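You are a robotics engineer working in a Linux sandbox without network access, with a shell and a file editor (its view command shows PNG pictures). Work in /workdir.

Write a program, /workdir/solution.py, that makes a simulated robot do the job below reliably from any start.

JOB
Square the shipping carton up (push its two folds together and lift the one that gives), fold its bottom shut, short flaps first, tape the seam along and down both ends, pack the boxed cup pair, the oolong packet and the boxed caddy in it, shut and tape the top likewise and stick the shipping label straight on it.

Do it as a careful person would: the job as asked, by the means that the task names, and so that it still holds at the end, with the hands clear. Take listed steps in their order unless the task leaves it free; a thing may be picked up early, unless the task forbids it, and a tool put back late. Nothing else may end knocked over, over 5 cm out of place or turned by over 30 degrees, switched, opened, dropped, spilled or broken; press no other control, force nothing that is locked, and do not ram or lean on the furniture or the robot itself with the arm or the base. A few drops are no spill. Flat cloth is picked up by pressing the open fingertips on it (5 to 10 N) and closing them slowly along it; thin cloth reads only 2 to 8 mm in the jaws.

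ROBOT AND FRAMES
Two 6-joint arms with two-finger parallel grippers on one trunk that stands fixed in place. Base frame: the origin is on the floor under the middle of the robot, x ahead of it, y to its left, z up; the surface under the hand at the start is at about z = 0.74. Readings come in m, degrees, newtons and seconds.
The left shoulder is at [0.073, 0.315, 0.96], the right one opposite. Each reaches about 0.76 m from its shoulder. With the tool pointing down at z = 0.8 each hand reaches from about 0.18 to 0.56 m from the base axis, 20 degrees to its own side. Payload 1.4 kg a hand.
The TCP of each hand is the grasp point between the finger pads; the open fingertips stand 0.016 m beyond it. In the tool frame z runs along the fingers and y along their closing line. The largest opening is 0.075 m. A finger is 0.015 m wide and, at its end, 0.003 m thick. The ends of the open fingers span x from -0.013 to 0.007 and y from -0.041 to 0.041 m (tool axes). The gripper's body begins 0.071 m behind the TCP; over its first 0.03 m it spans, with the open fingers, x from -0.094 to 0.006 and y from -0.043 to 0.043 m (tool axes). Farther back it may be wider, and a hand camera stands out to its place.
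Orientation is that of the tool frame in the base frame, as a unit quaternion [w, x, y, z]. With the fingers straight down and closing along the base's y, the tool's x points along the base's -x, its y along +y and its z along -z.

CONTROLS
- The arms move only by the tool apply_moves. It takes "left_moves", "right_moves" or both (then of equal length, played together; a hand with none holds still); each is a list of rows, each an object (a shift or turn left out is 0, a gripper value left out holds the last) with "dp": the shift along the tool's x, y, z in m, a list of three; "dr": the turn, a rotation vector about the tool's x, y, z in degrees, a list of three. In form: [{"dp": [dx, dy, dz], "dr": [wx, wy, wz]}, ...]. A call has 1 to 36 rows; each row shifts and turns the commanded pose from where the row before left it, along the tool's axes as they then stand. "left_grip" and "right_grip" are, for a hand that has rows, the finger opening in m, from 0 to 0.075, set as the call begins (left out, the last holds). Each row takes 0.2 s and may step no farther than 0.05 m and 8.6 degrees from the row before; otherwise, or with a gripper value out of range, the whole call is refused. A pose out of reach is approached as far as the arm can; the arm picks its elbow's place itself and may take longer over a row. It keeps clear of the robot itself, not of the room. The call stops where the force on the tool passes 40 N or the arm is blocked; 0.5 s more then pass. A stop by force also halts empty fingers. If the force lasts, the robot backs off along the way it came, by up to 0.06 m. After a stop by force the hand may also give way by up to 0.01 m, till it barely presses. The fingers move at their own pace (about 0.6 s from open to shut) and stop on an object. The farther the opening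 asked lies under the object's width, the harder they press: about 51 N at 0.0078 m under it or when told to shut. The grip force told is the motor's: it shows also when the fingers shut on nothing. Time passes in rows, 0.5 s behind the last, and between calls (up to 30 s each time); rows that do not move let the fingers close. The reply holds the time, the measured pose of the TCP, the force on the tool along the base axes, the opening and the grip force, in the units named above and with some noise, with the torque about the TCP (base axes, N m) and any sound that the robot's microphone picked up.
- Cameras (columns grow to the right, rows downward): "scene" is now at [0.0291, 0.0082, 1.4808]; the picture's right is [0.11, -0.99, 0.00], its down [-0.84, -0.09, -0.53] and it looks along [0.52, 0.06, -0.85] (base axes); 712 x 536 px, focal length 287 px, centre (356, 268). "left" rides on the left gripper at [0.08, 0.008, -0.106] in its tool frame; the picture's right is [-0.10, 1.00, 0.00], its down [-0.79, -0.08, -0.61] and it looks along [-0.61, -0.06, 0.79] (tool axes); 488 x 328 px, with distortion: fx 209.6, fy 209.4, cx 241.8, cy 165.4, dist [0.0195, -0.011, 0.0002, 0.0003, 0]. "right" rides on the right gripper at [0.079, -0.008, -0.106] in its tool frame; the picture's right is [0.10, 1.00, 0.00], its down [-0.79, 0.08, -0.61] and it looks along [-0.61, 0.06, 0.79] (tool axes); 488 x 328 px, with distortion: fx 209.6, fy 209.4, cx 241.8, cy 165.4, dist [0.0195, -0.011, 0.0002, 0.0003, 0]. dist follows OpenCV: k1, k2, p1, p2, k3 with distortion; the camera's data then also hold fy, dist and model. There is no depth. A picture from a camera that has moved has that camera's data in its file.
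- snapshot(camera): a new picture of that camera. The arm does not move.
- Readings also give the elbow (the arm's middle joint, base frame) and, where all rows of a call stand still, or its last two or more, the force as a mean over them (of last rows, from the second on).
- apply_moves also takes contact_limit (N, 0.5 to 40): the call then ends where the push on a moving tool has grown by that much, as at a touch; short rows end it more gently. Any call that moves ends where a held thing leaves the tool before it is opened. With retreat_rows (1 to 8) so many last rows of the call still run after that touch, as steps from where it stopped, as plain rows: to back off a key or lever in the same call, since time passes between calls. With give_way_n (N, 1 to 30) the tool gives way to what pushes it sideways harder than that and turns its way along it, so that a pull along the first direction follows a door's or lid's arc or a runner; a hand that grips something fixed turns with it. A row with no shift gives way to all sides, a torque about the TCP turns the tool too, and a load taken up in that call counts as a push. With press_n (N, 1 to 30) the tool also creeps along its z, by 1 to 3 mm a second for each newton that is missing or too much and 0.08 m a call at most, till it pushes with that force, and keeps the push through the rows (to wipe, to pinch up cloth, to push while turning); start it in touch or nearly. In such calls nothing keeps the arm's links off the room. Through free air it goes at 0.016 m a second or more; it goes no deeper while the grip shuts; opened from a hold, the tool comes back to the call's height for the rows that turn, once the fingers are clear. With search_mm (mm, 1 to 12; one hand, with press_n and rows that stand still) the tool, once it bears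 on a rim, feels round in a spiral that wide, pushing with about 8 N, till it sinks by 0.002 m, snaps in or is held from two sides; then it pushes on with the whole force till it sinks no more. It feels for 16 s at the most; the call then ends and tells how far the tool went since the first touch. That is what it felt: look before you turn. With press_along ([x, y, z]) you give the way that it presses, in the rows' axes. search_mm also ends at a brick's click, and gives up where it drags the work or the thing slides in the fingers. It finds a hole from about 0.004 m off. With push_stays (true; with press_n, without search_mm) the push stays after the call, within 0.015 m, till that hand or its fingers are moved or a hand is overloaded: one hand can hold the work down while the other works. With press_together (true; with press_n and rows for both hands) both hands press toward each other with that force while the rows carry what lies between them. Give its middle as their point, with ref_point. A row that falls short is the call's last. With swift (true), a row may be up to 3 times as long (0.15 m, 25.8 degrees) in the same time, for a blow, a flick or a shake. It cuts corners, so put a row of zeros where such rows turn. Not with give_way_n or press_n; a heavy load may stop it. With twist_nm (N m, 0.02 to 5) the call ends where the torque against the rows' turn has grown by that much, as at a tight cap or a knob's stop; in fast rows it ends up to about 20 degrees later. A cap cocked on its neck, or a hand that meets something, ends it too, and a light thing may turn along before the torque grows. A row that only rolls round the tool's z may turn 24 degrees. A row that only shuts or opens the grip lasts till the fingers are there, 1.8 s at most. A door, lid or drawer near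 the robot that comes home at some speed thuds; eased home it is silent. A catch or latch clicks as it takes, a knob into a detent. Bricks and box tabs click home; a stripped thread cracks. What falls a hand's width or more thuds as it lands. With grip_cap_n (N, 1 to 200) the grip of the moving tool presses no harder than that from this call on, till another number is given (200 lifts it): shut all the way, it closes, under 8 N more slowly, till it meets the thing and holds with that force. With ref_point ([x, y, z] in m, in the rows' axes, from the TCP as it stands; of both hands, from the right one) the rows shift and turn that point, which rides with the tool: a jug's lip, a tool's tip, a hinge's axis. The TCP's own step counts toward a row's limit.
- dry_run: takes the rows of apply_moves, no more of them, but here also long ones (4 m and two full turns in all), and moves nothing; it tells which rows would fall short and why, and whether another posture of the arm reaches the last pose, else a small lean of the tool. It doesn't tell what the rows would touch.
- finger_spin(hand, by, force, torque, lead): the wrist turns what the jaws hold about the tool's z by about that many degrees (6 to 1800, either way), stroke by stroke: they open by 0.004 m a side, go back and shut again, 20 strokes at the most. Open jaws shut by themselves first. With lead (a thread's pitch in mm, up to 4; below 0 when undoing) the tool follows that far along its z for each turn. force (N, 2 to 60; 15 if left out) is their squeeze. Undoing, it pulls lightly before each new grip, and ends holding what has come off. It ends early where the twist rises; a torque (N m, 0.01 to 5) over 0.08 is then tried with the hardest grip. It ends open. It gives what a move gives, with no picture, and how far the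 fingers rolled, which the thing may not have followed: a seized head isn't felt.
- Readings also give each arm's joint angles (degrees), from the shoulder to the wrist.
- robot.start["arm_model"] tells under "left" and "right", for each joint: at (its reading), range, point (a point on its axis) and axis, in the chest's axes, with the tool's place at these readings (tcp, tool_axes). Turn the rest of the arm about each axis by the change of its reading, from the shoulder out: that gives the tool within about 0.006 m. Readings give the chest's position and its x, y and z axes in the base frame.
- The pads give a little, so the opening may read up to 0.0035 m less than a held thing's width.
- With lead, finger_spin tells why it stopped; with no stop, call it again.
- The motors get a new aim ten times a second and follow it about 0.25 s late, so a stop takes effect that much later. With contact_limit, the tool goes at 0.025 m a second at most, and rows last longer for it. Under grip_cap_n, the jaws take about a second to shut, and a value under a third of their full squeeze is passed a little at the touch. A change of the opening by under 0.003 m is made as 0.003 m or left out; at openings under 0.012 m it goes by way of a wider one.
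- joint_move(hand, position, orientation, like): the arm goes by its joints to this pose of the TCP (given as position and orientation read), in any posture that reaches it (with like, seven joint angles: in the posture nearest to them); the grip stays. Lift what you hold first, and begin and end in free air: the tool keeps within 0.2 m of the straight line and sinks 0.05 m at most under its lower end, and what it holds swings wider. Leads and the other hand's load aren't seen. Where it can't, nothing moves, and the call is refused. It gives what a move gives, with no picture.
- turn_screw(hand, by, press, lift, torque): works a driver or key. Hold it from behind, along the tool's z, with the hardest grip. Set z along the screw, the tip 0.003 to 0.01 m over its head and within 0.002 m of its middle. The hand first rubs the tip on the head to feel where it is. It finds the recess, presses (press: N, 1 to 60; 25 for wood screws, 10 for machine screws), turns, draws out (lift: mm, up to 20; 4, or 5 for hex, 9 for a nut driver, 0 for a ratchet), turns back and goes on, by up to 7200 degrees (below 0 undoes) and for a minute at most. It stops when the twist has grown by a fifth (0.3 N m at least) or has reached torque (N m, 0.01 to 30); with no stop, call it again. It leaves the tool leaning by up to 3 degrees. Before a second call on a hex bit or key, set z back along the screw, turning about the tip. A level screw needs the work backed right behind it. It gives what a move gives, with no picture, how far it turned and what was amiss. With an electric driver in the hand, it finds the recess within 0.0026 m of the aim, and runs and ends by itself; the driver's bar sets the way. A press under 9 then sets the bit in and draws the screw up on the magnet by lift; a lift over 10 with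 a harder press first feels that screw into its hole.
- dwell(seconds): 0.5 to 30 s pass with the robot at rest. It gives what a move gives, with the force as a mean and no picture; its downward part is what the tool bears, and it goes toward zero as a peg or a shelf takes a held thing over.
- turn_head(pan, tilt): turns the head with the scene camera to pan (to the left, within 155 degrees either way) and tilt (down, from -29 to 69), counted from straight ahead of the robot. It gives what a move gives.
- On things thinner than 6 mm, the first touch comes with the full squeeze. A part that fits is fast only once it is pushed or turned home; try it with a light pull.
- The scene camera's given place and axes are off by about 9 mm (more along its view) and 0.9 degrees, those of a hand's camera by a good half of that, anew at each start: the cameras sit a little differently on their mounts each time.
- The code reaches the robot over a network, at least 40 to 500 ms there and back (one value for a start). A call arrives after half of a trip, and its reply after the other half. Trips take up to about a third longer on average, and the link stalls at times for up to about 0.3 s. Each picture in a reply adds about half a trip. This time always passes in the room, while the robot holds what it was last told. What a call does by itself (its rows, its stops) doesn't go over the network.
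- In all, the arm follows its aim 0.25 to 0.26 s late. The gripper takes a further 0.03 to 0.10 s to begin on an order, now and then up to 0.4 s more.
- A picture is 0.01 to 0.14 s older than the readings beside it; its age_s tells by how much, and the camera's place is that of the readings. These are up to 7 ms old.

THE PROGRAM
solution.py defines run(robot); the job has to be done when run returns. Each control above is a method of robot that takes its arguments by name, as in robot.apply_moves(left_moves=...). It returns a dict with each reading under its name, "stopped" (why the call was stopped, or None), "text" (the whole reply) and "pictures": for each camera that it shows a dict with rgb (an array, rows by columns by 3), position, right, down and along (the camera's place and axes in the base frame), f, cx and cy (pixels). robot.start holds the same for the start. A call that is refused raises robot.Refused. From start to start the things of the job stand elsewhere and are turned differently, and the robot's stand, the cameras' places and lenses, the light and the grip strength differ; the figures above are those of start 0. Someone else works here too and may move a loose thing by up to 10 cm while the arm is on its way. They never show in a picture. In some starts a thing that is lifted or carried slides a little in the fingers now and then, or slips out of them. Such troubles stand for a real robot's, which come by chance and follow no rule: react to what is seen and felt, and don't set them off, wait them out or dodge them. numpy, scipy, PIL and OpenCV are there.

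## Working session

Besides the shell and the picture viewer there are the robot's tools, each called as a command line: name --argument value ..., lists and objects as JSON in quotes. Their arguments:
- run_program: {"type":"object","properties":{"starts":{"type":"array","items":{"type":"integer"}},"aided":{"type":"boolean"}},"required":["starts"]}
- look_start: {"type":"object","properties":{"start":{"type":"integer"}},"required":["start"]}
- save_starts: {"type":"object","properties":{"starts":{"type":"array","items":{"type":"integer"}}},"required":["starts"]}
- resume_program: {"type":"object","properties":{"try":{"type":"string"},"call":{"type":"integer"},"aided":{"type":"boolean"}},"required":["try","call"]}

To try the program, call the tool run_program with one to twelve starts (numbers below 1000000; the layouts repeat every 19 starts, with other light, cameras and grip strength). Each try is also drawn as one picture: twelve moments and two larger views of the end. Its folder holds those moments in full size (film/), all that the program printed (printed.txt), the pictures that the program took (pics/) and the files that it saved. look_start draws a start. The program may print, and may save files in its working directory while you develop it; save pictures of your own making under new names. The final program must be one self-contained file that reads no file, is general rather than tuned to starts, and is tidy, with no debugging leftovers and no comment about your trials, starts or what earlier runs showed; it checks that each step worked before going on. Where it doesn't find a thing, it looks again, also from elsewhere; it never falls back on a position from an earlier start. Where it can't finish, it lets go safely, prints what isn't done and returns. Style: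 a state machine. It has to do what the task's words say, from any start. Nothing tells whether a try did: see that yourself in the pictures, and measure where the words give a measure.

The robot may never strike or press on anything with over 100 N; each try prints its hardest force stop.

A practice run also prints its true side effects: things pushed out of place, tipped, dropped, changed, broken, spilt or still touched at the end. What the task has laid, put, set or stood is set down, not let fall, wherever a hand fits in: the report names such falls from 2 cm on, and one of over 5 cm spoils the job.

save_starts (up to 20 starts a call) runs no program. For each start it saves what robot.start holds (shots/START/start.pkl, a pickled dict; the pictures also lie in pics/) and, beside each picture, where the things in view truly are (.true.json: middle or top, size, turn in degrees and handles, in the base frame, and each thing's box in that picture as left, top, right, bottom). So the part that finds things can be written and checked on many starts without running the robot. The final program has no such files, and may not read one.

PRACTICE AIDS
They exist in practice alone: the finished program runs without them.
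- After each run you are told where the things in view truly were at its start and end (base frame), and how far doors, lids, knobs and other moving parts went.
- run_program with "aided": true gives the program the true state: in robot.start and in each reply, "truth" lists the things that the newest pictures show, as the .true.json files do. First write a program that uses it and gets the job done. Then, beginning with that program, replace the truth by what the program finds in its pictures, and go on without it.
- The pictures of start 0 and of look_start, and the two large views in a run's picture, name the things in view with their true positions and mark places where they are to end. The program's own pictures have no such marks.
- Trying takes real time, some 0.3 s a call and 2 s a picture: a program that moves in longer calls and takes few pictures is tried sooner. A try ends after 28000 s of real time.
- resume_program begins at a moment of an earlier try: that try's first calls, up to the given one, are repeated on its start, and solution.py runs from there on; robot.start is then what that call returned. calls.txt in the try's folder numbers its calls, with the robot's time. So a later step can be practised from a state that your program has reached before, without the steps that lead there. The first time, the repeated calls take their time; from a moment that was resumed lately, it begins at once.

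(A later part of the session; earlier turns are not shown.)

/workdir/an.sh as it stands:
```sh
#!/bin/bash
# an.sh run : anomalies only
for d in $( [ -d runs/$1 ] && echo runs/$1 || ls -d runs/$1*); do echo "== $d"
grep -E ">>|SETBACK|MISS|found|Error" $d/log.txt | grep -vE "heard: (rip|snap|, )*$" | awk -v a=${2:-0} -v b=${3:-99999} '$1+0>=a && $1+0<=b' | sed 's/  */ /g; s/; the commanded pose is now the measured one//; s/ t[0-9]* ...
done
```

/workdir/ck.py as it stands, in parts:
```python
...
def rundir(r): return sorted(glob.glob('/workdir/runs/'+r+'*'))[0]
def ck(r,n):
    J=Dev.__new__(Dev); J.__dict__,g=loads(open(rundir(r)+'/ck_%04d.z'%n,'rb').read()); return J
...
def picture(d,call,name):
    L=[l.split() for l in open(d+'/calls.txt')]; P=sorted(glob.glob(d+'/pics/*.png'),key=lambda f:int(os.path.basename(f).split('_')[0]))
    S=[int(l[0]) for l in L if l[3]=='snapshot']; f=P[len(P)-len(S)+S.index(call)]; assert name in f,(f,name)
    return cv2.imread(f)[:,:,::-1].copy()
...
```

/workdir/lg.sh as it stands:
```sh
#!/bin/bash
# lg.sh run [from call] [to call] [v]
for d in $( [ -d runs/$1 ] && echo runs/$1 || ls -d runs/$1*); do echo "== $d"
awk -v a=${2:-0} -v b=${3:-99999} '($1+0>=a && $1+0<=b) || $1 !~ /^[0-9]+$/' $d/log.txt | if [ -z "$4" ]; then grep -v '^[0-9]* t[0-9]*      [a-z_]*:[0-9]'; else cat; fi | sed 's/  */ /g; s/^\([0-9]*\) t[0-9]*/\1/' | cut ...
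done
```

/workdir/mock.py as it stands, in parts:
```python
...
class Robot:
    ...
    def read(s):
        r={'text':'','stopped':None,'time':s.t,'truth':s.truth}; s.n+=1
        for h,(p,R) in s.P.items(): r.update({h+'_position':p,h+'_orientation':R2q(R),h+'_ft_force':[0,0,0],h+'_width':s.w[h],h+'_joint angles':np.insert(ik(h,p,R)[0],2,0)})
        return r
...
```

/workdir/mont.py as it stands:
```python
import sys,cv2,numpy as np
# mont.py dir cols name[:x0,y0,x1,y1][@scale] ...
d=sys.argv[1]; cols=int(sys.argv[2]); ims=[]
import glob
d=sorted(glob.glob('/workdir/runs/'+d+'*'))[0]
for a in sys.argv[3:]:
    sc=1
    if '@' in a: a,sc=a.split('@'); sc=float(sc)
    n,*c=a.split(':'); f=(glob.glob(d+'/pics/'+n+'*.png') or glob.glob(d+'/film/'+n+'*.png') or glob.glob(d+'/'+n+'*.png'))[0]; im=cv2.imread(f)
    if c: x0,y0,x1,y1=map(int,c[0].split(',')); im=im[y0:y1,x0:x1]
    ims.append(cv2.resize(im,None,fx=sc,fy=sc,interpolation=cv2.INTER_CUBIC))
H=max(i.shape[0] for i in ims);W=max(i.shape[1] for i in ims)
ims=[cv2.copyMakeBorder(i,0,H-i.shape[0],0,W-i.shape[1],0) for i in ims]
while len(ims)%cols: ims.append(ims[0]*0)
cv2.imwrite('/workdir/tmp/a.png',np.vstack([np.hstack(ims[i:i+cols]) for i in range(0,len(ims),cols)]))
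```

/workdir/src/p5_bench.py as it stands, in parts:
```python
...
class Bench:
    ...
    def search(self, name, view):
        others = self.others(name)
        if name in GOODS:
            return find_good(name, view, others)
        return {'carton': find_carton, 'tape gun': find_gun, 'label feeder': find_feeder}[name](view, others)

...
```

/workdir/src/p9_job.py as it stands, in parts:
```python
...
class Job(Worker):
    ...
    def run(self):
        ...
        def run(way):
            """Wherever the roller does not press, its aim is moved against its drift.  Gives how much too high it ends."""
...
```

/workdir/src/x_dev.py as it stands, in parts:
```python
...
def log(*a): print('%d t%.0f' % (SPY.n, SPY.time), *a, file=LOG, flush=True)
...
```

View /workdir/tmp/a.png

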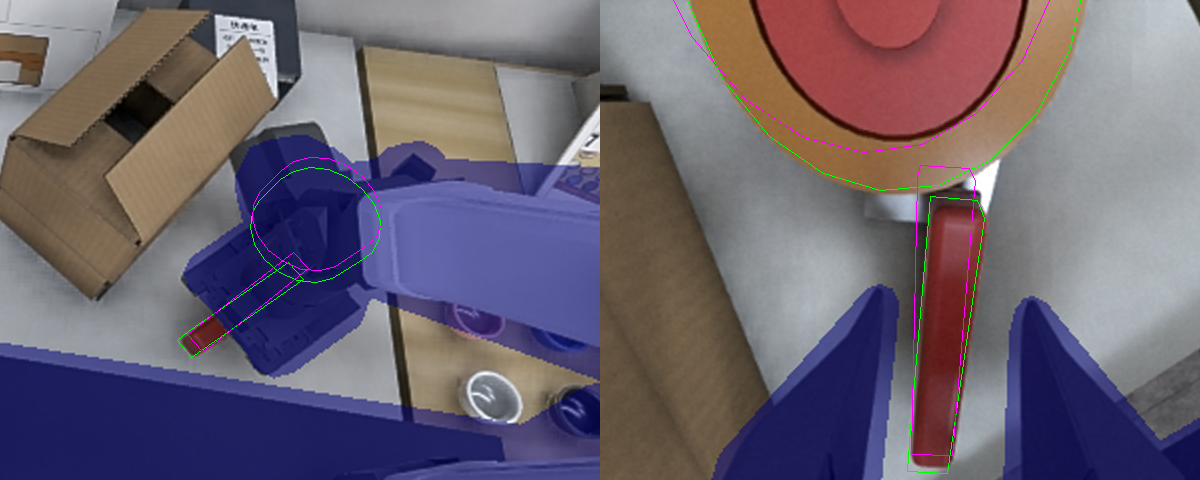

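```bash
cd /workdir && for s in 57 62 69 67; do echo == $s; grep -E "meet_folds|squeeze.*lift|SETBACK square" runs/085_start$s/log.txt | sed 's/  */ /g; s/ t[0-9]* / /; s/:[0-9]*\/[a-z_]*//; s/\] \[[-0-9 ]*\] F/] F/g; s/ w0//g' | cut -c1-150 | head -$([ $s = 57 ] && echo 48 || echo 17); done
```

```text
== 57
140 approach l[386 273 776] e[-1 2 -2] F[-2 -1 1] r[451 -107 784] e[1 1 1] F[-4 0 1]
143 see approach m0.97 n370 moved [-0 -1 0] carton at [421 85 746] 9 [2 0 0 0 0 0 0 0 0] | err [-0 -1 -0] yaw -0.1 true [2 0 0 0 0 0 ? 0 0] tilt 0
144 approach l[384 272 776] e[-3 2 -2] F[1 1 -1] r[451 -108 784] e[1 1 1] F[0 0 1]
145 approach l[387 271 777] e[0 1 -1] F[-1 -0 -1] r[452 -111 785] e[2 -1 2] F[-1 0 2]
146 meet_folds l[389 270 754] e[2 -0 1] F[-2 -0 1] r[447 -111 755] e[-3 -1 -2] F[-4 0 1]
147 meet_folds l[391 272 751] e[4 2 -2] F[-2 1 8]
148 meet_folds l[391 272 751] e[4 2 -2] F[-2 0 6] r[445 -102 754] e[-3 -3 -4] F[3 -0 -2]
149 meet_folds l[391 272 750] e[4 2 -3] F[-3 2 8] r[454 -110 762] e[1 -3 0] F[-4 1 1]
150 meet_folds l[391 272 750] e[4 2 -2] F[-3 1 6] r[450 -100 757] e[-2 -3 -4] F[3 1 -1]
151 meet_folds l[391 272 750] e[4 2 -2] F[-2 0 8] r[446 -93 752] e[-4 -4 -9] F[4 -1 -2]
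152 meet_folds l[391 271 751] e[4 1 -2] F[-3 4 7] r[443 -88 754] e[-7 0 -8] F[5 -6 -2]
153 squeeze l[391 270 751] e[4 -0 0] F[-3 6 10] r[440 -87 756] e[-6 -1 -12] F[4 -10 -2]
154 squeeze l[391 269 752] e[4 -1 1] F[-4 11 10] r[438 -87 758] e[-8 -0 -11] F[5 -13 -0]
155 squeeze l[391 269 752] e[4 -2 1] F[-4 14 10] r[432 -86 760] e[-14 -0 -10] F[5 -15 -3]
156 squeeze l[392 266 752] e[5 -4 1] F[-2 4 5] r[416 -52 784] e[-30 31 1] F[2 0 -2]
157 squeeze l[392 266 751] e[5 -4 0] F[-3 5 8] r[421 -49 804] e[-24 29 3] F[2 -0 -2]
158 squeeze l[392 266 751] e[5 -4 0] F[-3 4 9] r[425 -44 822] e[-18 22 -1] F[-2 0 -2]
159 squeeze l[392 268 750] e[6 -3 -1] F[-2 1 8] r[437 -67 796] e[-8 13 -1] F[-3 -0 1]
160 squeeze l[392 269 750] e[6 -2 -1] F[-2 -0 8] r[440 -77 771] e[-6 10 3] F[-1 0 2]
161 squeeze l[392 270 750] e[6 -1 -1] F[-1 -1 8] r[443 -83 756] e[-3 4 2] F[-3 0 2]
161 SETBACK square the carton has not opened
173 approach l[382 274 778] e[1 2 -0] F[-2 -2 2] r[449 -106 779] e[-1 0 -3] F[-2 -1 1]
176 see approach m0.65 n385 moved [-0 -0 0] carton at [418 88 753] 10 [8 4 0 3 6 2 3 6 4] | err [-4 -0 7] yaw -0.5 true [2 0 -0 0 0 0 ? 0 0] tilt 0
177 approach l[380 273 777] e[-2 1 -1] F[1 0 -1] r[446 -107 780] e[-4 0 -1] F[-4 1 2]
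178 approach l[383 273 777] e[2 1 -1] F[-1 1 -0] r[449 -107 782] e[-1 -0 0] F[-2 -0 1]
179 meet_folds l[383 272 753] e[2 1 1] F[-3 -1 1] r[454 -106 758] e[4 1 2] F[-4 -0 2]
180 meet_folds l[385 274 751] e[4 2 -2] F[-1 2 7]
181 meet_folds l[385 274 751] e[4 2 -2] F[-2 1 9] r[452 -98 756] e[4 -1 0] F[3 -1 -1]
182 meet_folds l[385 274 751] e[4 2 -2] F[-1 2 8] r[445 -90 752] e[2 -3 -4] F[4 -0 -1]
183 meet_folds l[385 273 751] e[4 1 -2] F[-3 2 8] r[443 -86 753] e[-1 2 -3] F[5 -5 -2]
184 squeeze l[385 272 751] e[4 -1 -0] F[-2 6 9] r[444 -84 762] e[-2 -1 -5] F[1 -10 -1]
185 squeeze l[385 271 752] e[4 -1 0] F[-3 9 10] r[443 -83 764] e[-3 1 -3] F[2 -14 -2]
186 squeeze l[385 271 752] e[4 -1 1] F[-4 12 10] r[444 -82 767] e[-2 2 -3] F[5 -17 -2]
187 squeeze l[385 269 752] e[4 -4 0] F[-3 6 8] r[422 -44 791] e[-24 37 10] F[5 -1 -2]
188 squeeze l[385 268 751] e[4 -4 -0] F[-2 6 7] r[424 -42 808] e[-21 33 8] F[3 -1 -2]
189 squeeze l[385 269 751] e[4 -3 -1] F[-1 5 9] r[427 -39 825] e[-15 24 2] F[1 -0 -2]
190 squeeze l[385 270 750] e[4 -2 -1] F[-0 1 7] r[438 -61 802] e[-7 16 7] F[-4 -0 0]
191 squeeze l[386 271 750] e[5 -1 -1] F[-2 -1 8] r[442 -71 774] e[-4 13 6] F[-3 1 1]
192 squeeze l[386 272 750] e[5 -0 -1] F[-1 -3 8] r[444 -76 760] e[-2 9 7] F[-3 0 1]
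192 SETBACK square the carton has not opened
204 approach l[380 278 777] e[0 3 -1] F[-2 -1 1] r[457 -99 781] e[-2 1 -3] F[-4 0 0]
207 see approach m0.90 n418 moved [1 0 0] carton at [422 93 746] 12 [2 4 0 3 6 2 3 6 4] | err [1 -0 -0] yaw 0.5 true [2 0 -0 0 0 0 ? 0 0] tilt 0
208 approach r[459 -98 782] e[-1 2 -2] F[-4 -0 1]
209 approach l[379 276 776] e[-2 -0 -1] F[0 1 2] r[460 -102 785] e[1 -1 1] F[-5 0 -0]
210 meet_folds l[380 275 752] e[-1 -1 -1] F[-2 -1 2] r[462 -101 759] e[2 -1 -0] F[-3 1 1]
211 meet_folds l[380 276 750] e[-1 -0 -2] F[-2 0 8]
212 meet_folds l[380 276 750] e[-1 -0 -3] F[-4 0 9] r[457 -92 754] e[-1 -1 -4] F[4 -1 -1]
213 meet_folds l[380 275 750] e[-1 -0 -3] F[-3 0 8] r[462 -100 761] e[1 -1 -2] F[-2 -0 0]
== 62
141 approach l[389 316 777] e[2 1 -1] F[-2 -1 1] r[448 -67 781] e[-1 -2 -2] F[-3 -2 1]
144 see approach m0.94 n376 moved [0 -0 0] carton at [420 130 746] 9 [2 0 0 0 0 0 0 0 0] | err [-1 -1 -0] yaw 0.3 true [2 0 0 0 0 0 ? 0 0] tilt 0
145 approach r[448 -67 781] e[-1 -2 -1] F[-4 -0 0]
146 approach l[388 315 778] e[0 0 0] F[-1 -0 1] r[449 -67 783] e[-0 -2 0] F[-1 1 1]
147 meet_folds l[388 315 753] e[1 0 0] F[-2 -1 2] r[450 -66 759] e[1 -1 1] F[-3 -0 2]
148 meet_folds l[388 316 751] e[1 1 -2] F[-2 1 9]
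149 meet_folds l[388 316 751] e[1 1 -2] F[-2 1 8] r[446 -57 756] e[-2 -2 -2] F[3 -0 -1]
150 meet_folds l[388 316 751] e[1 1 -2] F[-2 2 9] r[452 -63 759] e[1 -0 -1] F[-3 -0 2]
151 meet_folds l[388 316 751] e[1 1 -2] F[-3 1 10] r[450 -54 760] e[1 -1 1] F[2 -1 -0]
152 meet_folds l[388 315 751] e[1 1 -2] F[-2 2 10] r[445 -65 755] e[-2 -1 -2] F[3 2 -1]
153 meet_folds l[388 315 751] e[1 1 -2] F[-2 1 10] r[444 -54 755] e[-2 -0 -2] F[3 -0 -1]
154 meet_folds l[388 315 751] e[1 1 -2] F[-1 2 9] r[450 -64 758] e[-1 0 -2] F[-2 1 1]
155 meet_folds l[388 315 751] e[1 1 -2] F[-2 2 10] r[450 -55 758] e[1 -0 -1] F[3 -0 -1]
156 meet_folds l[388 316 751] e[1 1 -2] F[-2 2 9] r[444 -51 755] e[-1 -4 -4] F[4 -1 -2]
157 meet_folds l[388 315 752] e[1 0 -1] F[-3 3 10] r[443 -48 755] e[-2 -1 -3] F[3 -6 -1]
158 squeeze l[389 314 752] e[1 -0 0] F[-4 8 11] r[441 -48 763] e[-5 -1 -6] F[2 -10 -2]
159 squeeze l[388 313 752] e[1 -2 0] F[-4 10 10] r[440 -46 764] e[-6 0 -5] F[3 -13 -1]
== 69
109 SETBACK square what the left hand held has slipped out
134 SETBACK square what the left hand held has slipped out
240 approach l[348 119 778] e[1 -1 0] F[-1 0 1] r[336 -267 780] e[-2 -3 -1] F[-2 1 1]
243 see approach m0.96 n386 moved [0 1 0] carton at [345 -67 746] -1 [2 0 0 0 0 0 0 0 0] | err [-0 1 -0] yaw -0.3 true [2 0 0 0 0 0 ? 0 0] tilt 0
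244 approach l[346 120 778] e[-1 -1 -0] F[-3 -1 1] r[335 -265 780] e[-3 -2 -1] F[2 -2 -1]
245 approach l[348 122 779] e[0 1 1] F[-3 -1 2] r[334 -262 780] e[-3 1 -1] F[1 -1 -1]
246 meet_folds l[348 123 754] e[1 2 1] F[-2 0 0] r[339 -262 755] e[2 1 -2] F[-2 0 1]
247 meet_folds l[348 124 750] e[1 3 -3] F[-3 2 9]
248 meet_folds l[348 124 750] e[1 3 -3] F[-4 1 8] r[335 -251 752] e[-2 2 -4] F[1 -2 -2]
249 meet_folds l[348 124 750] e[1 3 -3] F[-4 1 8] r[341 -261 758] e[1 4 -2] F[-1 2 1]
250 meet_folds l[348 124 750] e[0 3 -2] F[-3 2 8] r[337 -253 758] e[-3 2 -2] F[2 -1 -2]
251 meet_folds l[348 124 750] e[1 3 -3] F[-4 0 8] r[344 -260 759] e[4 4 1] F[-2 1 2]
252 meet_folds l[348 124 750] e[1 2 -3] F[-4 0 8] r[338 -253 755] e[-2 2 -3] F[1 -2 -1]
253 meet_folds l[348 124 750] e[0 2 -3] F[-3 0 8] r[338 -244 755] e[-2 1 -4] F[1 -3 -1]
254 meet_folds l[347 122 751] e[-0 1 -2] F[-3 3 8] r[337 -242 756] e[-3 3 -3] F[1 -7 -2]
255 squeeze l[347 121 751] e[-0 -1 1] F[-1 6 9] r[336 -241 765] e[-2 -0 -5] F[0 -12 -2]
256 squeeze l[347 121 751] e[-1 -1 1] F[-3 11 10] r[335 -240 766] e[-3 1 -4] F[-0 -16 -2]
== 67
162 approach l[464 258 776] e[1 2 -2] F[0 0 0] r[460 -129 784] e[-0 -1 1] F[-3 -0 0]
165 see approach m0.97 n380 moved [0 -2 0] carton at [465 66 746] -0 [2 0 0 0 0 0 0 0 0] | err [-0 -2 -0] yaw -0.1 true [2 0 0 0 0 0 ? 0 0] tilt 0
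166 approach l[463 257 774] e[-0 3 -4] F[2 2 -0] r[460 -130 784] e[-1 0 1] F[-4 0 2]
167 approach l[461 254 774] e[-2 -1 -4] F[4 2 -1] r[460 -130 783] e[-1 0 -0] F[-4 1 2]
168 meet_folds l[465 253 757] e[2 -1 4] F[-4 -0 2] r[466 -129 760] e[5 1 2] F[-2 1 1]
169 meet_folds l[466 254 751] e[3 -0 -2] F[-4 -1 7]
170 meet_folds l[465 254 751] e[2 -0 -2] F[-3 1 7] r[463 -121 758] e[3 -1 1] F[1 -0 -1]
171 meet_folds l[466 254 751] e[2 -0 -2] F[-4 -1 8] r[460 -114 755] e[1 -1 -1] F[2 -1 -0]
172 meet_folds l[465 254 751] e[2 -1 -2] F[-3 4 8] r[458 -110 756] e[0 3 -0] F[1 -5 -1]
173 squeeze l[465 252 752] e[2 -1 1] F[-1 8 10] r[458 -108 764] e[-2 0 -6] F[-0 -10 -1]
174 squeeze l[465 251 753] e[2 -2 1] F[-2 11 9] r[458 -106 766] e[-3 2 -5] F[-1 -13 -2]
175 squeeze l[465 251 753] e[2 -2 2] F[-1 15 10] r[459 -105 768] e[-2 3 -5] F[2 -17 -2]
176 squeeze l[465 251 752] e[2 -2 1] F[0 12 10] r[459 -105 778] e[-2 1 -7] F[3 -14 -2]
177 squeeze l[465 252 752] e[2 -1 1] F[-1 10 10] r[459 -99 801] e[-1 0 -2] F[2 -11 1]
178 squeeze l[465 252 752] e[2 -1 1] F[-1 7 10] r[460 -86 829] e[-1 2 3] F[-0 -9 1]
179 squeeze l[465 253 751] e[2 -0 0] F[1 5 9] r[461 -66 856] e[0 2 4] F[0 -6 2]
180 squeeze l[465 254 751] e[2 -0 -0] F[-1 3 10] r[461 -34 879] e[0 4 5] F[-1 -5 2]
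```

```bash
cd /workdir && grep CHECK runs/085_start57/log.txt | head -5 | cut -c1-80; cat > tmp/pop.py <<'E'
import re,glob,sys
for d in sorted(glob.glob('/workdir/runs/08[2-9]*')+glob.glob('/workdir/runs/09*')):
    L=open(d+'/log.txt').read().split('\n'); k=0
    while k<len(L):
        if '/lift' in L[k] and 'squeeze' in L[k] and 'meet_folds' in L[k-1]:
            def r(l):
                m=re.search(r' r\[(\S+) (\S+) (\S+)\] e\[(\S+) (\S+) (\S+)\] \[.*?\] F\[(\S+) (\S+) (\S+)\]',l); return [int(x) for x in m.groups()] if m else [0]*9
            P=[r(L[k+i]) for i in range(-1,5)]; ok=not any('has not opened' in l for l in L[k:k+14])
            print(d[-11:],'ok  ' if ok else 'FAIL','x%d y%d'%tuple(P[0][:2]),'z',*[p[2] for p in P],'dy',*[p[1]-P[0][1] for p in P[1:]],'dx',*[p[0]-P[0][0] for p in P[1:]],'Fy',*[p[7] for p in P[1:]],'Fz',*[p[8] for p in P[1:]])
        k+=1
E
python3 tmp/pop.py | sed 's/_start/ /'
```

```text
54 t168 CHECK square 0 square:2167
57 t171 CHECK square 0 prepare:1981/square
137 t290 CHECK square 0 prepare:1981/square
166 t341 CHECK square 0 square:2167
170 t347 CHECK square 0 prepare:1981/square
084 40 ok   x445 y-93 z 756 765 764 764 778 799 dy 1 2 2 4 9 dx -4 -5 -8 -6 -6 Fy -11 -14 -16 -14 -13 Fz -1 -1 -2 -2 2
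084 41 ok   x383 y-55 z 757 766 768 770 783 804 dy 1 1 2 4 10 dx -8 -9 -9 -9 -9 Fy -10 -14 -17 -14 -12 Fz -1 -1 -1 -1 1
084 44 ok   x333 y-207 z 758 774 775 778 788 810 dy 2 3 4 6 12 dx -1 -1 -2 -3 -2 Fy -11 -13 -16 -13 -11 Fz -1 -2 -1 0 2
084 46 ok   x398 y-86 z 757 767 767 769 782 801 dy 0 1 2 4 8 dx -5 -6 -7 -6 -7 Fy -10 -12 -16 -13 -11 Fz -3 -1 -1 0 1
084 49 ok   x381 y-102 z 757 769 770 772 785 803 dy 3 4 5 7 11 dx -4 -7 -7 -5 -6 Fy -8 -12 -16 -12 -11 Fz -1 -2 -2 -1 -1
084 50 FAIL x370 y-204 z 755 767 768 770 782 799 dy 1 2 3 3 6 dx -2 -3 -3 -3 -1 Fy -11 -14 -17 -15 -15 Fz -2 -2 -2 0 -1
084 50 ok   x375 y-198 z 760 774 775 777 788 806 dy 2 4 5 6 11 dx -2 -3 -5 -5 -5 Fy -11 -14 -17 -14 -11 Fz -2 0 -1 -1 0
084 51 FAIL x335 y-181 z 758 774 774 777 788 806 dy 2 2 2 3 6 dx -4 -6 -6 -3 -2 Fy -10 -15 -17 -16 -15 Fz -1 -1 0 0 1
084 51 ok   x332 y-178 z 756 771 771 774 784 803 dy 1 2 2 4 9 dx -5 -7 -6 -6 -4 Fy -11 -16 -18 -16 -13 Fz 0 -1 0 0 1
084 52 ok   x391 y-51 z 758 769 770 772 784 803 dy 1 2 3 5 10 dx -7 -8 -9 -6 -7 Fy -8 -12 -15 -12 -11 Fz -1 -2 -1 0 -1
084 53 ok   x439 y-75 z 756 765 765 766 780 800 dy 2 2 3 5 10 dx -2 -4 -4 -3 -3 Fy -9 -14 -16 -13 -12 Fz -2 -2 -2 0 1
084 55 ok   x407 y-101 z 757 768 768 769 780 800 dy 1 3 3 4 9 dx -4 -5 -6 -7 -5 Fy -9 -14 -16 -12 -11 Fz -1 -1 -1 0 1
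084 56 ok   x401 y-97 z 760 774 774 777 789 810 dy 0 1 3 5 11 dx -8 -8 -8 -8 -8 Fy -9 -14 -17 -14 -13 Fz -1 -2 -1 0 1
085 57 FAIL x443 y-88 z 754 756 758 760 784 804 dy 1 1 2 36 39 dx -3 -5 -11 -27 -22 Fy -10 -13 -15 0 0 Fz -2 0 -3 -2 -2
085 57 FAIL x443 y-86 z 753 762 764 767 791 808 dy 2 3 4 42 44 dx 1 0 1 -21 -19 Fy -10 -14 -17 -1 -1 Fz -1 -2 -2 -2 -2
085 57 ok   x453 y-82 z 759 768 769 770 781 803 dy 2 3 4 5 11 dx 1 -2 -3 -3 -2 Fy -9 -13 -15 -12 -10 Fz -2 -1 0 -1 0
085 58 ok   x427 y-140 z 757 764 765 767 778 800 dy 2 3 4 5 10 dx -2 -3 -5 -4 -4 Fy -9 -12 -16 -12 -11 Fz -2 -2 -1 0 0
085 61 ok   x458 y-61 z 760 766 766 767 776 799 dy 1 2 3 3 8 dx -7 -8 -8 -7 -4 Fy -7 -12 -15 -13 -12 Fz -1 -2 -1 -1 0
085 62 FAIL x443 y-48 z 755 763 764 765 779 794 dy 0 2 2 2 4 dx -2 -3 -3 0 -1 Fy -10 -13 -17 -14 -12 Fz -2 -1 -2 -1 0
085 62 ok   x447 y-39 z 759 765 765 768 780 802 dy -1 0 0 1 8 dx -10 -11 -12 -11 -11 Fy -8 -11 -15 -13 -12 Fz -2 -1 -2 0 1
085 63 ok   x350 y-189 z 758 773 775 777 789 810 dy 2 3 4 6 13 dx -4 -5 -5 -4 -2 Fy -7 -11 -15 -13 -12 Fz -2 -1 -1 0 1
085 66 ok   x412 y-186 z 760 773 773 774 786 805 dy 2 3 5 6 11 dx -2 -2 -3 -3 -2 Fy -11 -13 -16 -15 -13 Fz -1 -1 0 0 0
085 67 ok   x458 y-110 z 756 764 766 768 778 801 dy 2 4 5 5 11 dx 0 0 1 1 1 Fy -10 -13 -17 -14 -11 Fz -1 -2 -2 -2 1
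085 69 FAIL x337 y-242 z 756 765 766 770 779 798 dy 1 2 3 5 8 dx -1 -2 -1 -2 1 Fy -12 -16 -20 -15 -15 Fz -2 -2 -2 -1 0
085 69 ok   x330 y-233 z 759 771 773 776 786 806 dy 1 3 3 5 11 dx -1 -3 -4 -5 -4 Fy -11 -16 -17 -14 -13 Fz -2 -2 -1 0 2
085 70 ok   x342 y-157 z 758 772 773 776 787 805 dy 2 3 3 5 11 dx -1 -4 -3 -3 -3 Fy -12 -15 -18 -16 -13 Fz -1 -1 1 0 0
085 71 ok   x400 y-41 z 761 771 771 772 786 807 dy 1 1 2 4 10 dx -10 -12 -12 -11 -11 Fy -8 -12 -14 -12 -10 Fz -2 -2 0 -1 0
085 73 ok   x327 y-155 z 759 773 773 776 788 807 dy 2 2 3 5 11 dx -9 -13 -13 -11 -11 Fy -10 -13 -13 -13 -11 Fz -2 -2 -1 -1 1
085 75 ok   x401 y-106 z 757 768 769 771 784 802 dy 1 3 3 5 11 dx -2 -3 -4 -4 -5 Fy -10 -14 -17 -14 -12 Fz -2 -1 -1 0 0
```

```bash
cd /workdir && f(){ ./lg.sh $1 $2 $3 v | sed 's/:[0-9]*\/[a-z_]*//; s/ w0//g' | cut -c1-${4:-170}; }; f 085_start70 176 194; N=12 ./an.sh 085_start66; N=24 ./an.sh 085_start69 700;  N=8 ./an.sh 085_start73;  N=8 ./an.sh 085_start61; N=8 ./an.sh 085_start67
```

```text
== runs/085_start70
176 approach 
177 approach l[258 301 834] e[3 1 3] [0 -1 -0] F[-0 2 -1] w75
178 take l[255 301 776] e[1 1 0] [0 -0 -0] F[-0 0 2] w75
179 take l[255 299 776] e[1 -1 -0] [-0 -0 -0] F[-0 0 2] w75
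180 take 
181 take l[257 299 808] e[2 -1 2] [-0 -1 -0] F[-0 -0 -3] w49
183 hold take m0.96 n76 w49 [5 1 -2] [0 -3 0] oolong packet at [258 300 786] -180 | err [2 -1 -3] yaw 0 tilt 0
184 put l[257 323 811] e[-1 1 -0] [-0 -0 0] F[2 -0 -2] w49
186 hold put m0.96 n76 w49 [-3 -0 2] [0 0 0] oolong packet at [257 324 791] 120 | err [-0 -1 -1] yaw 0 tilt 0
187 put l[255 321 795] e[-4 1 -4] [0 0 0] F[0 1 0] w49
188 put l[263 320 803] e[4 -0 4] [0 -1 0] F[0 0 -2] w49
189 put l[256 321 788] e[-3 1 12] [1 1 -0] F[1 -2 20] w47
190 put l[254 318 775] e[-5 -2 -2] [-0 1 0] F[0 0 2] w60
191 put l[260 317 840] e[1 -3 3] [-0 -1 -0] F[-1 -0 -2] w60
193 MISS put m0.17 n100 moved [0 0 0] oolong packet at [260 320 757] 120 | err [25 10 -8] yaw -10 tilt 90
193 READY squaring [345 22 0] 0 ease 0.5
194 approach l[337 208 774] e[-4 -1 -4] [0 1 0] F[-1 -0 1] r[345 -177 781] e[3 -2 -2] [-1 -2 1] F[-1 -1 0]
== runs/085_start66
239 >> fold_flaps/fold_bottom stopped in row 4 (left hand): the held thing left the tool
538 >> pack_good/pack stopped in row 34 (left hand): the held thing left the tool
538 SETBACK pack what the left hand held has slipped out
583 >> fold_flaps/fold_top stopped in row 3 (right hand): the held thing left the tool
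== runs/085_start69
851 >> fold_flaps/fold_top stopped in row 4 (right hand): the held thing left the tool
952 >> tape_seam/tape_top stopped in row 12 (left hand): the arm was blocked (hand on something outside)
952 SETBACK tape_top the tape gun was stopped
974 found carton at [379 -198 790] 44 [89 90 82 86 86 89 90 88 87] | err [-1 0 0] yaw -0.6 true [90 ? ? ? ? 90 90 90 ?] tilt 90
1016 >> tape_seam/tape_top stopped in row 3 (left hand): the arm was blocked (hand on something outside)
1055 SETBACK tape_top tape is missing on the left end
1064 found carton at [390 -213 790] 42 [89 90 82 86 86 89 89 88 87] | err [-0 1 0] yaw 0.1 true [90 ? ? ? ? 90 90 90 90] tilt 90
1107 >> tape_seam/tape_top stopped in row 3 (left hand): the arm was blocked (hand on something outside)
1144 SETBACK tape_top tape is missing on the left end
1153 found carton at [392 -222 790] 39 [89 90 82 86 86 89 89 88 87] | err [-0 0 0] yaw -0.2 true [90 ? ? ? ? 90 90 90 90] tilt 90
1196 >> tape_seam/tape_top stopped in row 3 (left hand): the arm was blocked (hand on something outside)
== runs/085_start73
277 >> fold_flaps/fold_bottom stopped in row 4 (left hand): the held thing left the tool
733 >> fold_flaps/fold_top stopped in row 3 (right hand): the held thing left the tool
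868 SETBACK tape_top tape is missing on the right end
875 found carton at [376 -168 790] 45 [89 90 81 87 86 89 89 89 88] | err [-2 0 0] yaw -0.5 true [90 ? ? ? ? ? 90 90 ?] tilt 90
901 SETBACK tape_top the carton is not where it was
909 found carton at [392 -149 790] 59 [89 90 81 87 86 89 90 88 87] | err [-3 -1 0] yaw -0.6 true [90 ? ? ? ? 90 ? 90 ?]
== runs/085_start61
263 >> fold_flaps/fold_bottom stopped in row 4 (left hand): the held thing left the tool
278 MISS fold_flaps/fold_bottom m0.02 n166 moved [0 0 0] carton at [452 70 860] -1 [93 90 90 0 90 3 3 -2 0] | err [-34 72 1] yaw 14.5 true [92 78 88 -1 25 ? ? ? 1] tilt 9
303 MISS fold_flaps/fold_bottom m0.12 n362 moved [0 0 0] carton at [452 70 860] -1 [93 88 88 52 52 3 3 -2 0] | err [-12 75 1] yaw 34.9 true [90 82 82 8 21 1 -0 ? 0] tilt 
303 SETBACK fold_bottom the flaps are not folded in
311 found carton at [460 -4 860] -36 [91 45 45 8 44 2 2 -3 3] | err [-5 0 1] true [90 ? ? ? ? ? ? ? ?] tilt 90
733 >> fold_flaps/fold_top stopped in row 3 (right hand): the held thing left the tool
759 >> push_flap/fold_flaps stopped in row 4 (right hand): the arm was blocked (hand on something outside)
== runs/085_start67
236 >> fold_flaps/fold_bottom stopped in row 4 (left hand): the held thing left the tool
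595 >> fold_flaps/fold_top stopped in row 4 (right hand): the held thing left the tool
654 SETBACK tape_top the tape gun is not where it was
663 found tape gun at [429 -454 769] -49 | err [-1 -0 0] [-1 0 0] yaw -0 tilt 0
```

```bash
cd /workdir && f(){ ./lg.sh $1 $2 $3 v | sed 's/:[0-9]*\/[a-z_]*//; s/ w0//g; s/\] \[[-0-9 ]*\] F/] F/g' | cut -c1-${4:-150}; }; f 085_start61 255 279; python3 - <<'E'
import subprocess
print(subprocess.run("grep -E 'carry|hold|MISS|drag|see (put|approach)' runs/085_start70/log.txt | grep -v 'e\\[' | awk '$1>120 && $1<195' | cut -c1-170",shell=True,capture_output=True,text=True,cwd='/workdir').stdout)
E
python3 mont.py 085_start70 3 $(ls runs/085_start70/pics | grep png | awk -F_ '$1>150 && $1<260' | head -0) 2>/dev/null; cat > tmp/pic.py <<'E'
exec(open('/workdir/ck.py').read())
# pic.py run scale call:name[:x0,y0,x1,y1] ...
d=rundir(sys.argv[1]); sc=float(sys.argv[2]); ims=[]
for a in sys.argv[3:]:
    n,name,*c=a.split(':'); im=picture(d,int(n),name)[:,:,::-1]
    if c: x0,y0,x1,y1=map(int,c[0].split(',')); im=im[y0:y1,x0:x1]
    ims.append(cv2.resize(im,None,fx=sc,fy=sc,interpolation=cv2.INTER_CUBIC))
H=max(i.shape[0] for i in ims)
cv2.imwrite('/workdir/tmp/a.png',np.hstack([cv2.copyMakeBorder(i,0,H-i.shape[0],0,0,0) for i in ims]))
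E
python3 tmp/pic.py 085_start70 1 183:left 186:left 193:left
```

```text
== runs/085_start61
255 fold_flaps l[394 162 981] e[2 4 3] F[2 5 1] w75 r[432 -26 971] e[1 -4 -0] F[-3 -4 1]
256 fold_flaps l[394 136 966] e[3 3 6] F[2 4 2] w75 r[433 -1 956] e[1 -4 2] F[-0 -3 4]
257 fold_flaps l[391 136 909] e[2 -3 -5] F[-1 -3 6] w75 r[421 1 901] e[-6 4 -4] F[-0 2 11]
258 fold_flaps l[391 136 909] e[2 -2 -5] F[-0 -1 7] w75 r[483 -14 966] e[0 -1 -3] F[-5 1 0]
259 fold_flaps l[391 136 909] e[2 -2 -5] F[0 -2 7] w75 r[477 -7 903] e[-2 -3 -2] F[-1 -1 10]
260 fold_flaps l[400 133 919] e[1 -3 -4] F[-3 -2 6] w69 r[480 -7 903] e[1 -3 -2] F[-0 -0 10]
261 fold_flaps l[410 132 922] e[-4 -4 -2] F[-5 -2 7] w52 r[482 -6 903] e[3 -3 -2] F[1 -0 10]
262 fold_flaps l[417 132 919] e[-7 -6 -3] F[-5 -2 8] w32 r[483 -6 903] e[4 -3 -1] F[1 1 10]
263 >> fold_flaps stopped in row 4 (left hand): the held thing left the tool; the commanded pose is now the measured one
264 fold_flaps l[419 131 918] e[-11 -9 0] F[-6 -3 8] w22 r[482 -4 903] e[3 -1 -2] F[2 0 9]
266 fold_flaps l[398 132 936] e[3 -2 7] F[1 1 1] w70 r[483 -6 901] e[4 -2 -4] F[1 -1 16]
267 fold_flaps l[398 200 970] e[4 -0 1] F[-3 -1 0] w70 r[483 -6 901] e[4 -2 -4] F[0 0 15]
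269 fold_flaps l[366 70 968] e[0 1 -6] F[-1 1 1] r[489 -16 891] e[10 -12 -13] F[0 -0 14]
270 fold_flaps l[366 67 979] e[0 -1 5] F[2 -0 0] r[489 -15 891] e[10 -12 -13] F[-0 -0 14]
271 push_flap l[387 65 968] e[-3 -3 -2] F[-3 1 -1] r[489 -15 891] e[10 -12 -13] F[-1 -1 14]
272 push_flap l[408 73 959] e[7 5 -5] F[-4 1 1] r[477 -8 890] e[-1 -5 -15] F[5 0 15]
273 push_flap l[414 71 942] e[-4 4 -3] F[-6 3 4] r[483 -9 891] e[4 -5 -14] F[4 0 15]
274 push_flap l[413 68 929] e[-12 0 -1] F[-4 2 7] r[487 -10 890] e[8 -7 -15] F[3 1 14]
275 fold_flaps l[413 71 914] e[-11 3 -17] F[0 -1 1] r[489 -74 967] e[1 -1 -8] F[-0 0 -1]
276 fold_flaps l[381 92 858] e[-45 24 -62] F[-1 -0 1]
278 MISS fold_flaps m0.02 n166 moved [0 0 0] carton at [452 70 860] -1 [93 90 90 0 90 3 3 -2 0] | err [-34 72 1] yaw 14.5 true [92 78 88 -1 25 ? ? ? 1
279 fold_flaps l[380 92 858] e[-46 24 -62] F[0 -1 1] r[551 -5 972] e[-2 -0 -3] F[-4 -2 -1]
121 t286 see put:1836/carry m1.00 n87 moved [-3 2 0] boxed caddy at [317 442 760] 180 | err [-0 -0 0] yaw -0 tilt 0
124 t291 see approach:1765/drag m0.45 n31 moved [0 0 0] oolong packet at [223 202 757] 107 | err [-1 -1 0] yaw 1 tilt 0
125 t294      approach:1768/drag 
132 t309 CHECK square 0 drag:1897/move_aside
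133 t310      look_round:1755/drag 
134 t310 see look_round:1758/drag m1.00 n146 moved [-0 0 0] carton at [320 -41 746] -0 [2 0 0 0 0 0 0 0 0] | err [-0 -0 -0] true [? ? ? ? ? ? ? ? ?] tilt 0
134 t310 see look_round:1758/drag m0.97 n38 moved [19 -7 0] oolong packet at [282 194 757] 106 | err [0 -1 0] yaw -0 tilt 0
134 t310 carry oolong packet to [260 300 757] 180
137 t318 see approach:1765/take m1.00 n96 moved [-1 -0 0] oolong packet at [282 194 757] 106 | err [-0 -1 0] yaw -1 tilt 0
142 t329      take:1811/carry 
145 t331 hold take:1816/carry m0.99 n76 w49 [1 2 -1] [-0 -2 1] oolong packet at [280 193 789] 107 | err [0 -1 -1] yaw 0 tilt 1
148 t335 hold put:1828/carry m0.99 n82 w49 [0 0 -0] [0 1 -0] oolong packet at [260 296 787] -180 | err [1 -0 -1] yaw -0 tilt 0
155 t345 see put:1836/carry m0.92 n105 moved [-3 1 0] oolong packet at [257 301 757] -180 | err [2 -0 0] yaw -0 tilt 0
159 t351 see approach:1765/slide m0.98 n414 moved [1 0 0] carton at [322 -41 746] -0 [2 0 0 0 0 0 0 0 0] | err [1 -0 -0] yaw -0.3 true [2 0 -0 0 0 0 -0 0 0] tilt 0
172 t376 carry oolong packet to [260 320 757] 120
175 t381 see approach:1765/take m0.96 n97 moved [0 -0 0] oolong packet at [255 300 757] -180 | err [-1 -1 0] yaw -1 tilt 0
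180 t392      take:1811/carry 
183 t393 hold take:1816/carry m0.96 n76 w49 [5 1 -2] [0 -3 0] oolong packet at [258 300 786] -180 | err [2 -1 -3] yaw 0 tilt 0
186 t398 hold put:1828/carry m0.96 n76 w49 [-3 -0 2] [0 0 0] oolong packet at [257 324 791] 120 | err [-0 -1 -1] yaw 0 tilt 0
193 t408 MISS put:1836/carry m0.17 n100 moved [0 0 0] oolong packet at [260 320 757] 120 | err [25 10 -8] yaw -10 tilt 90
```

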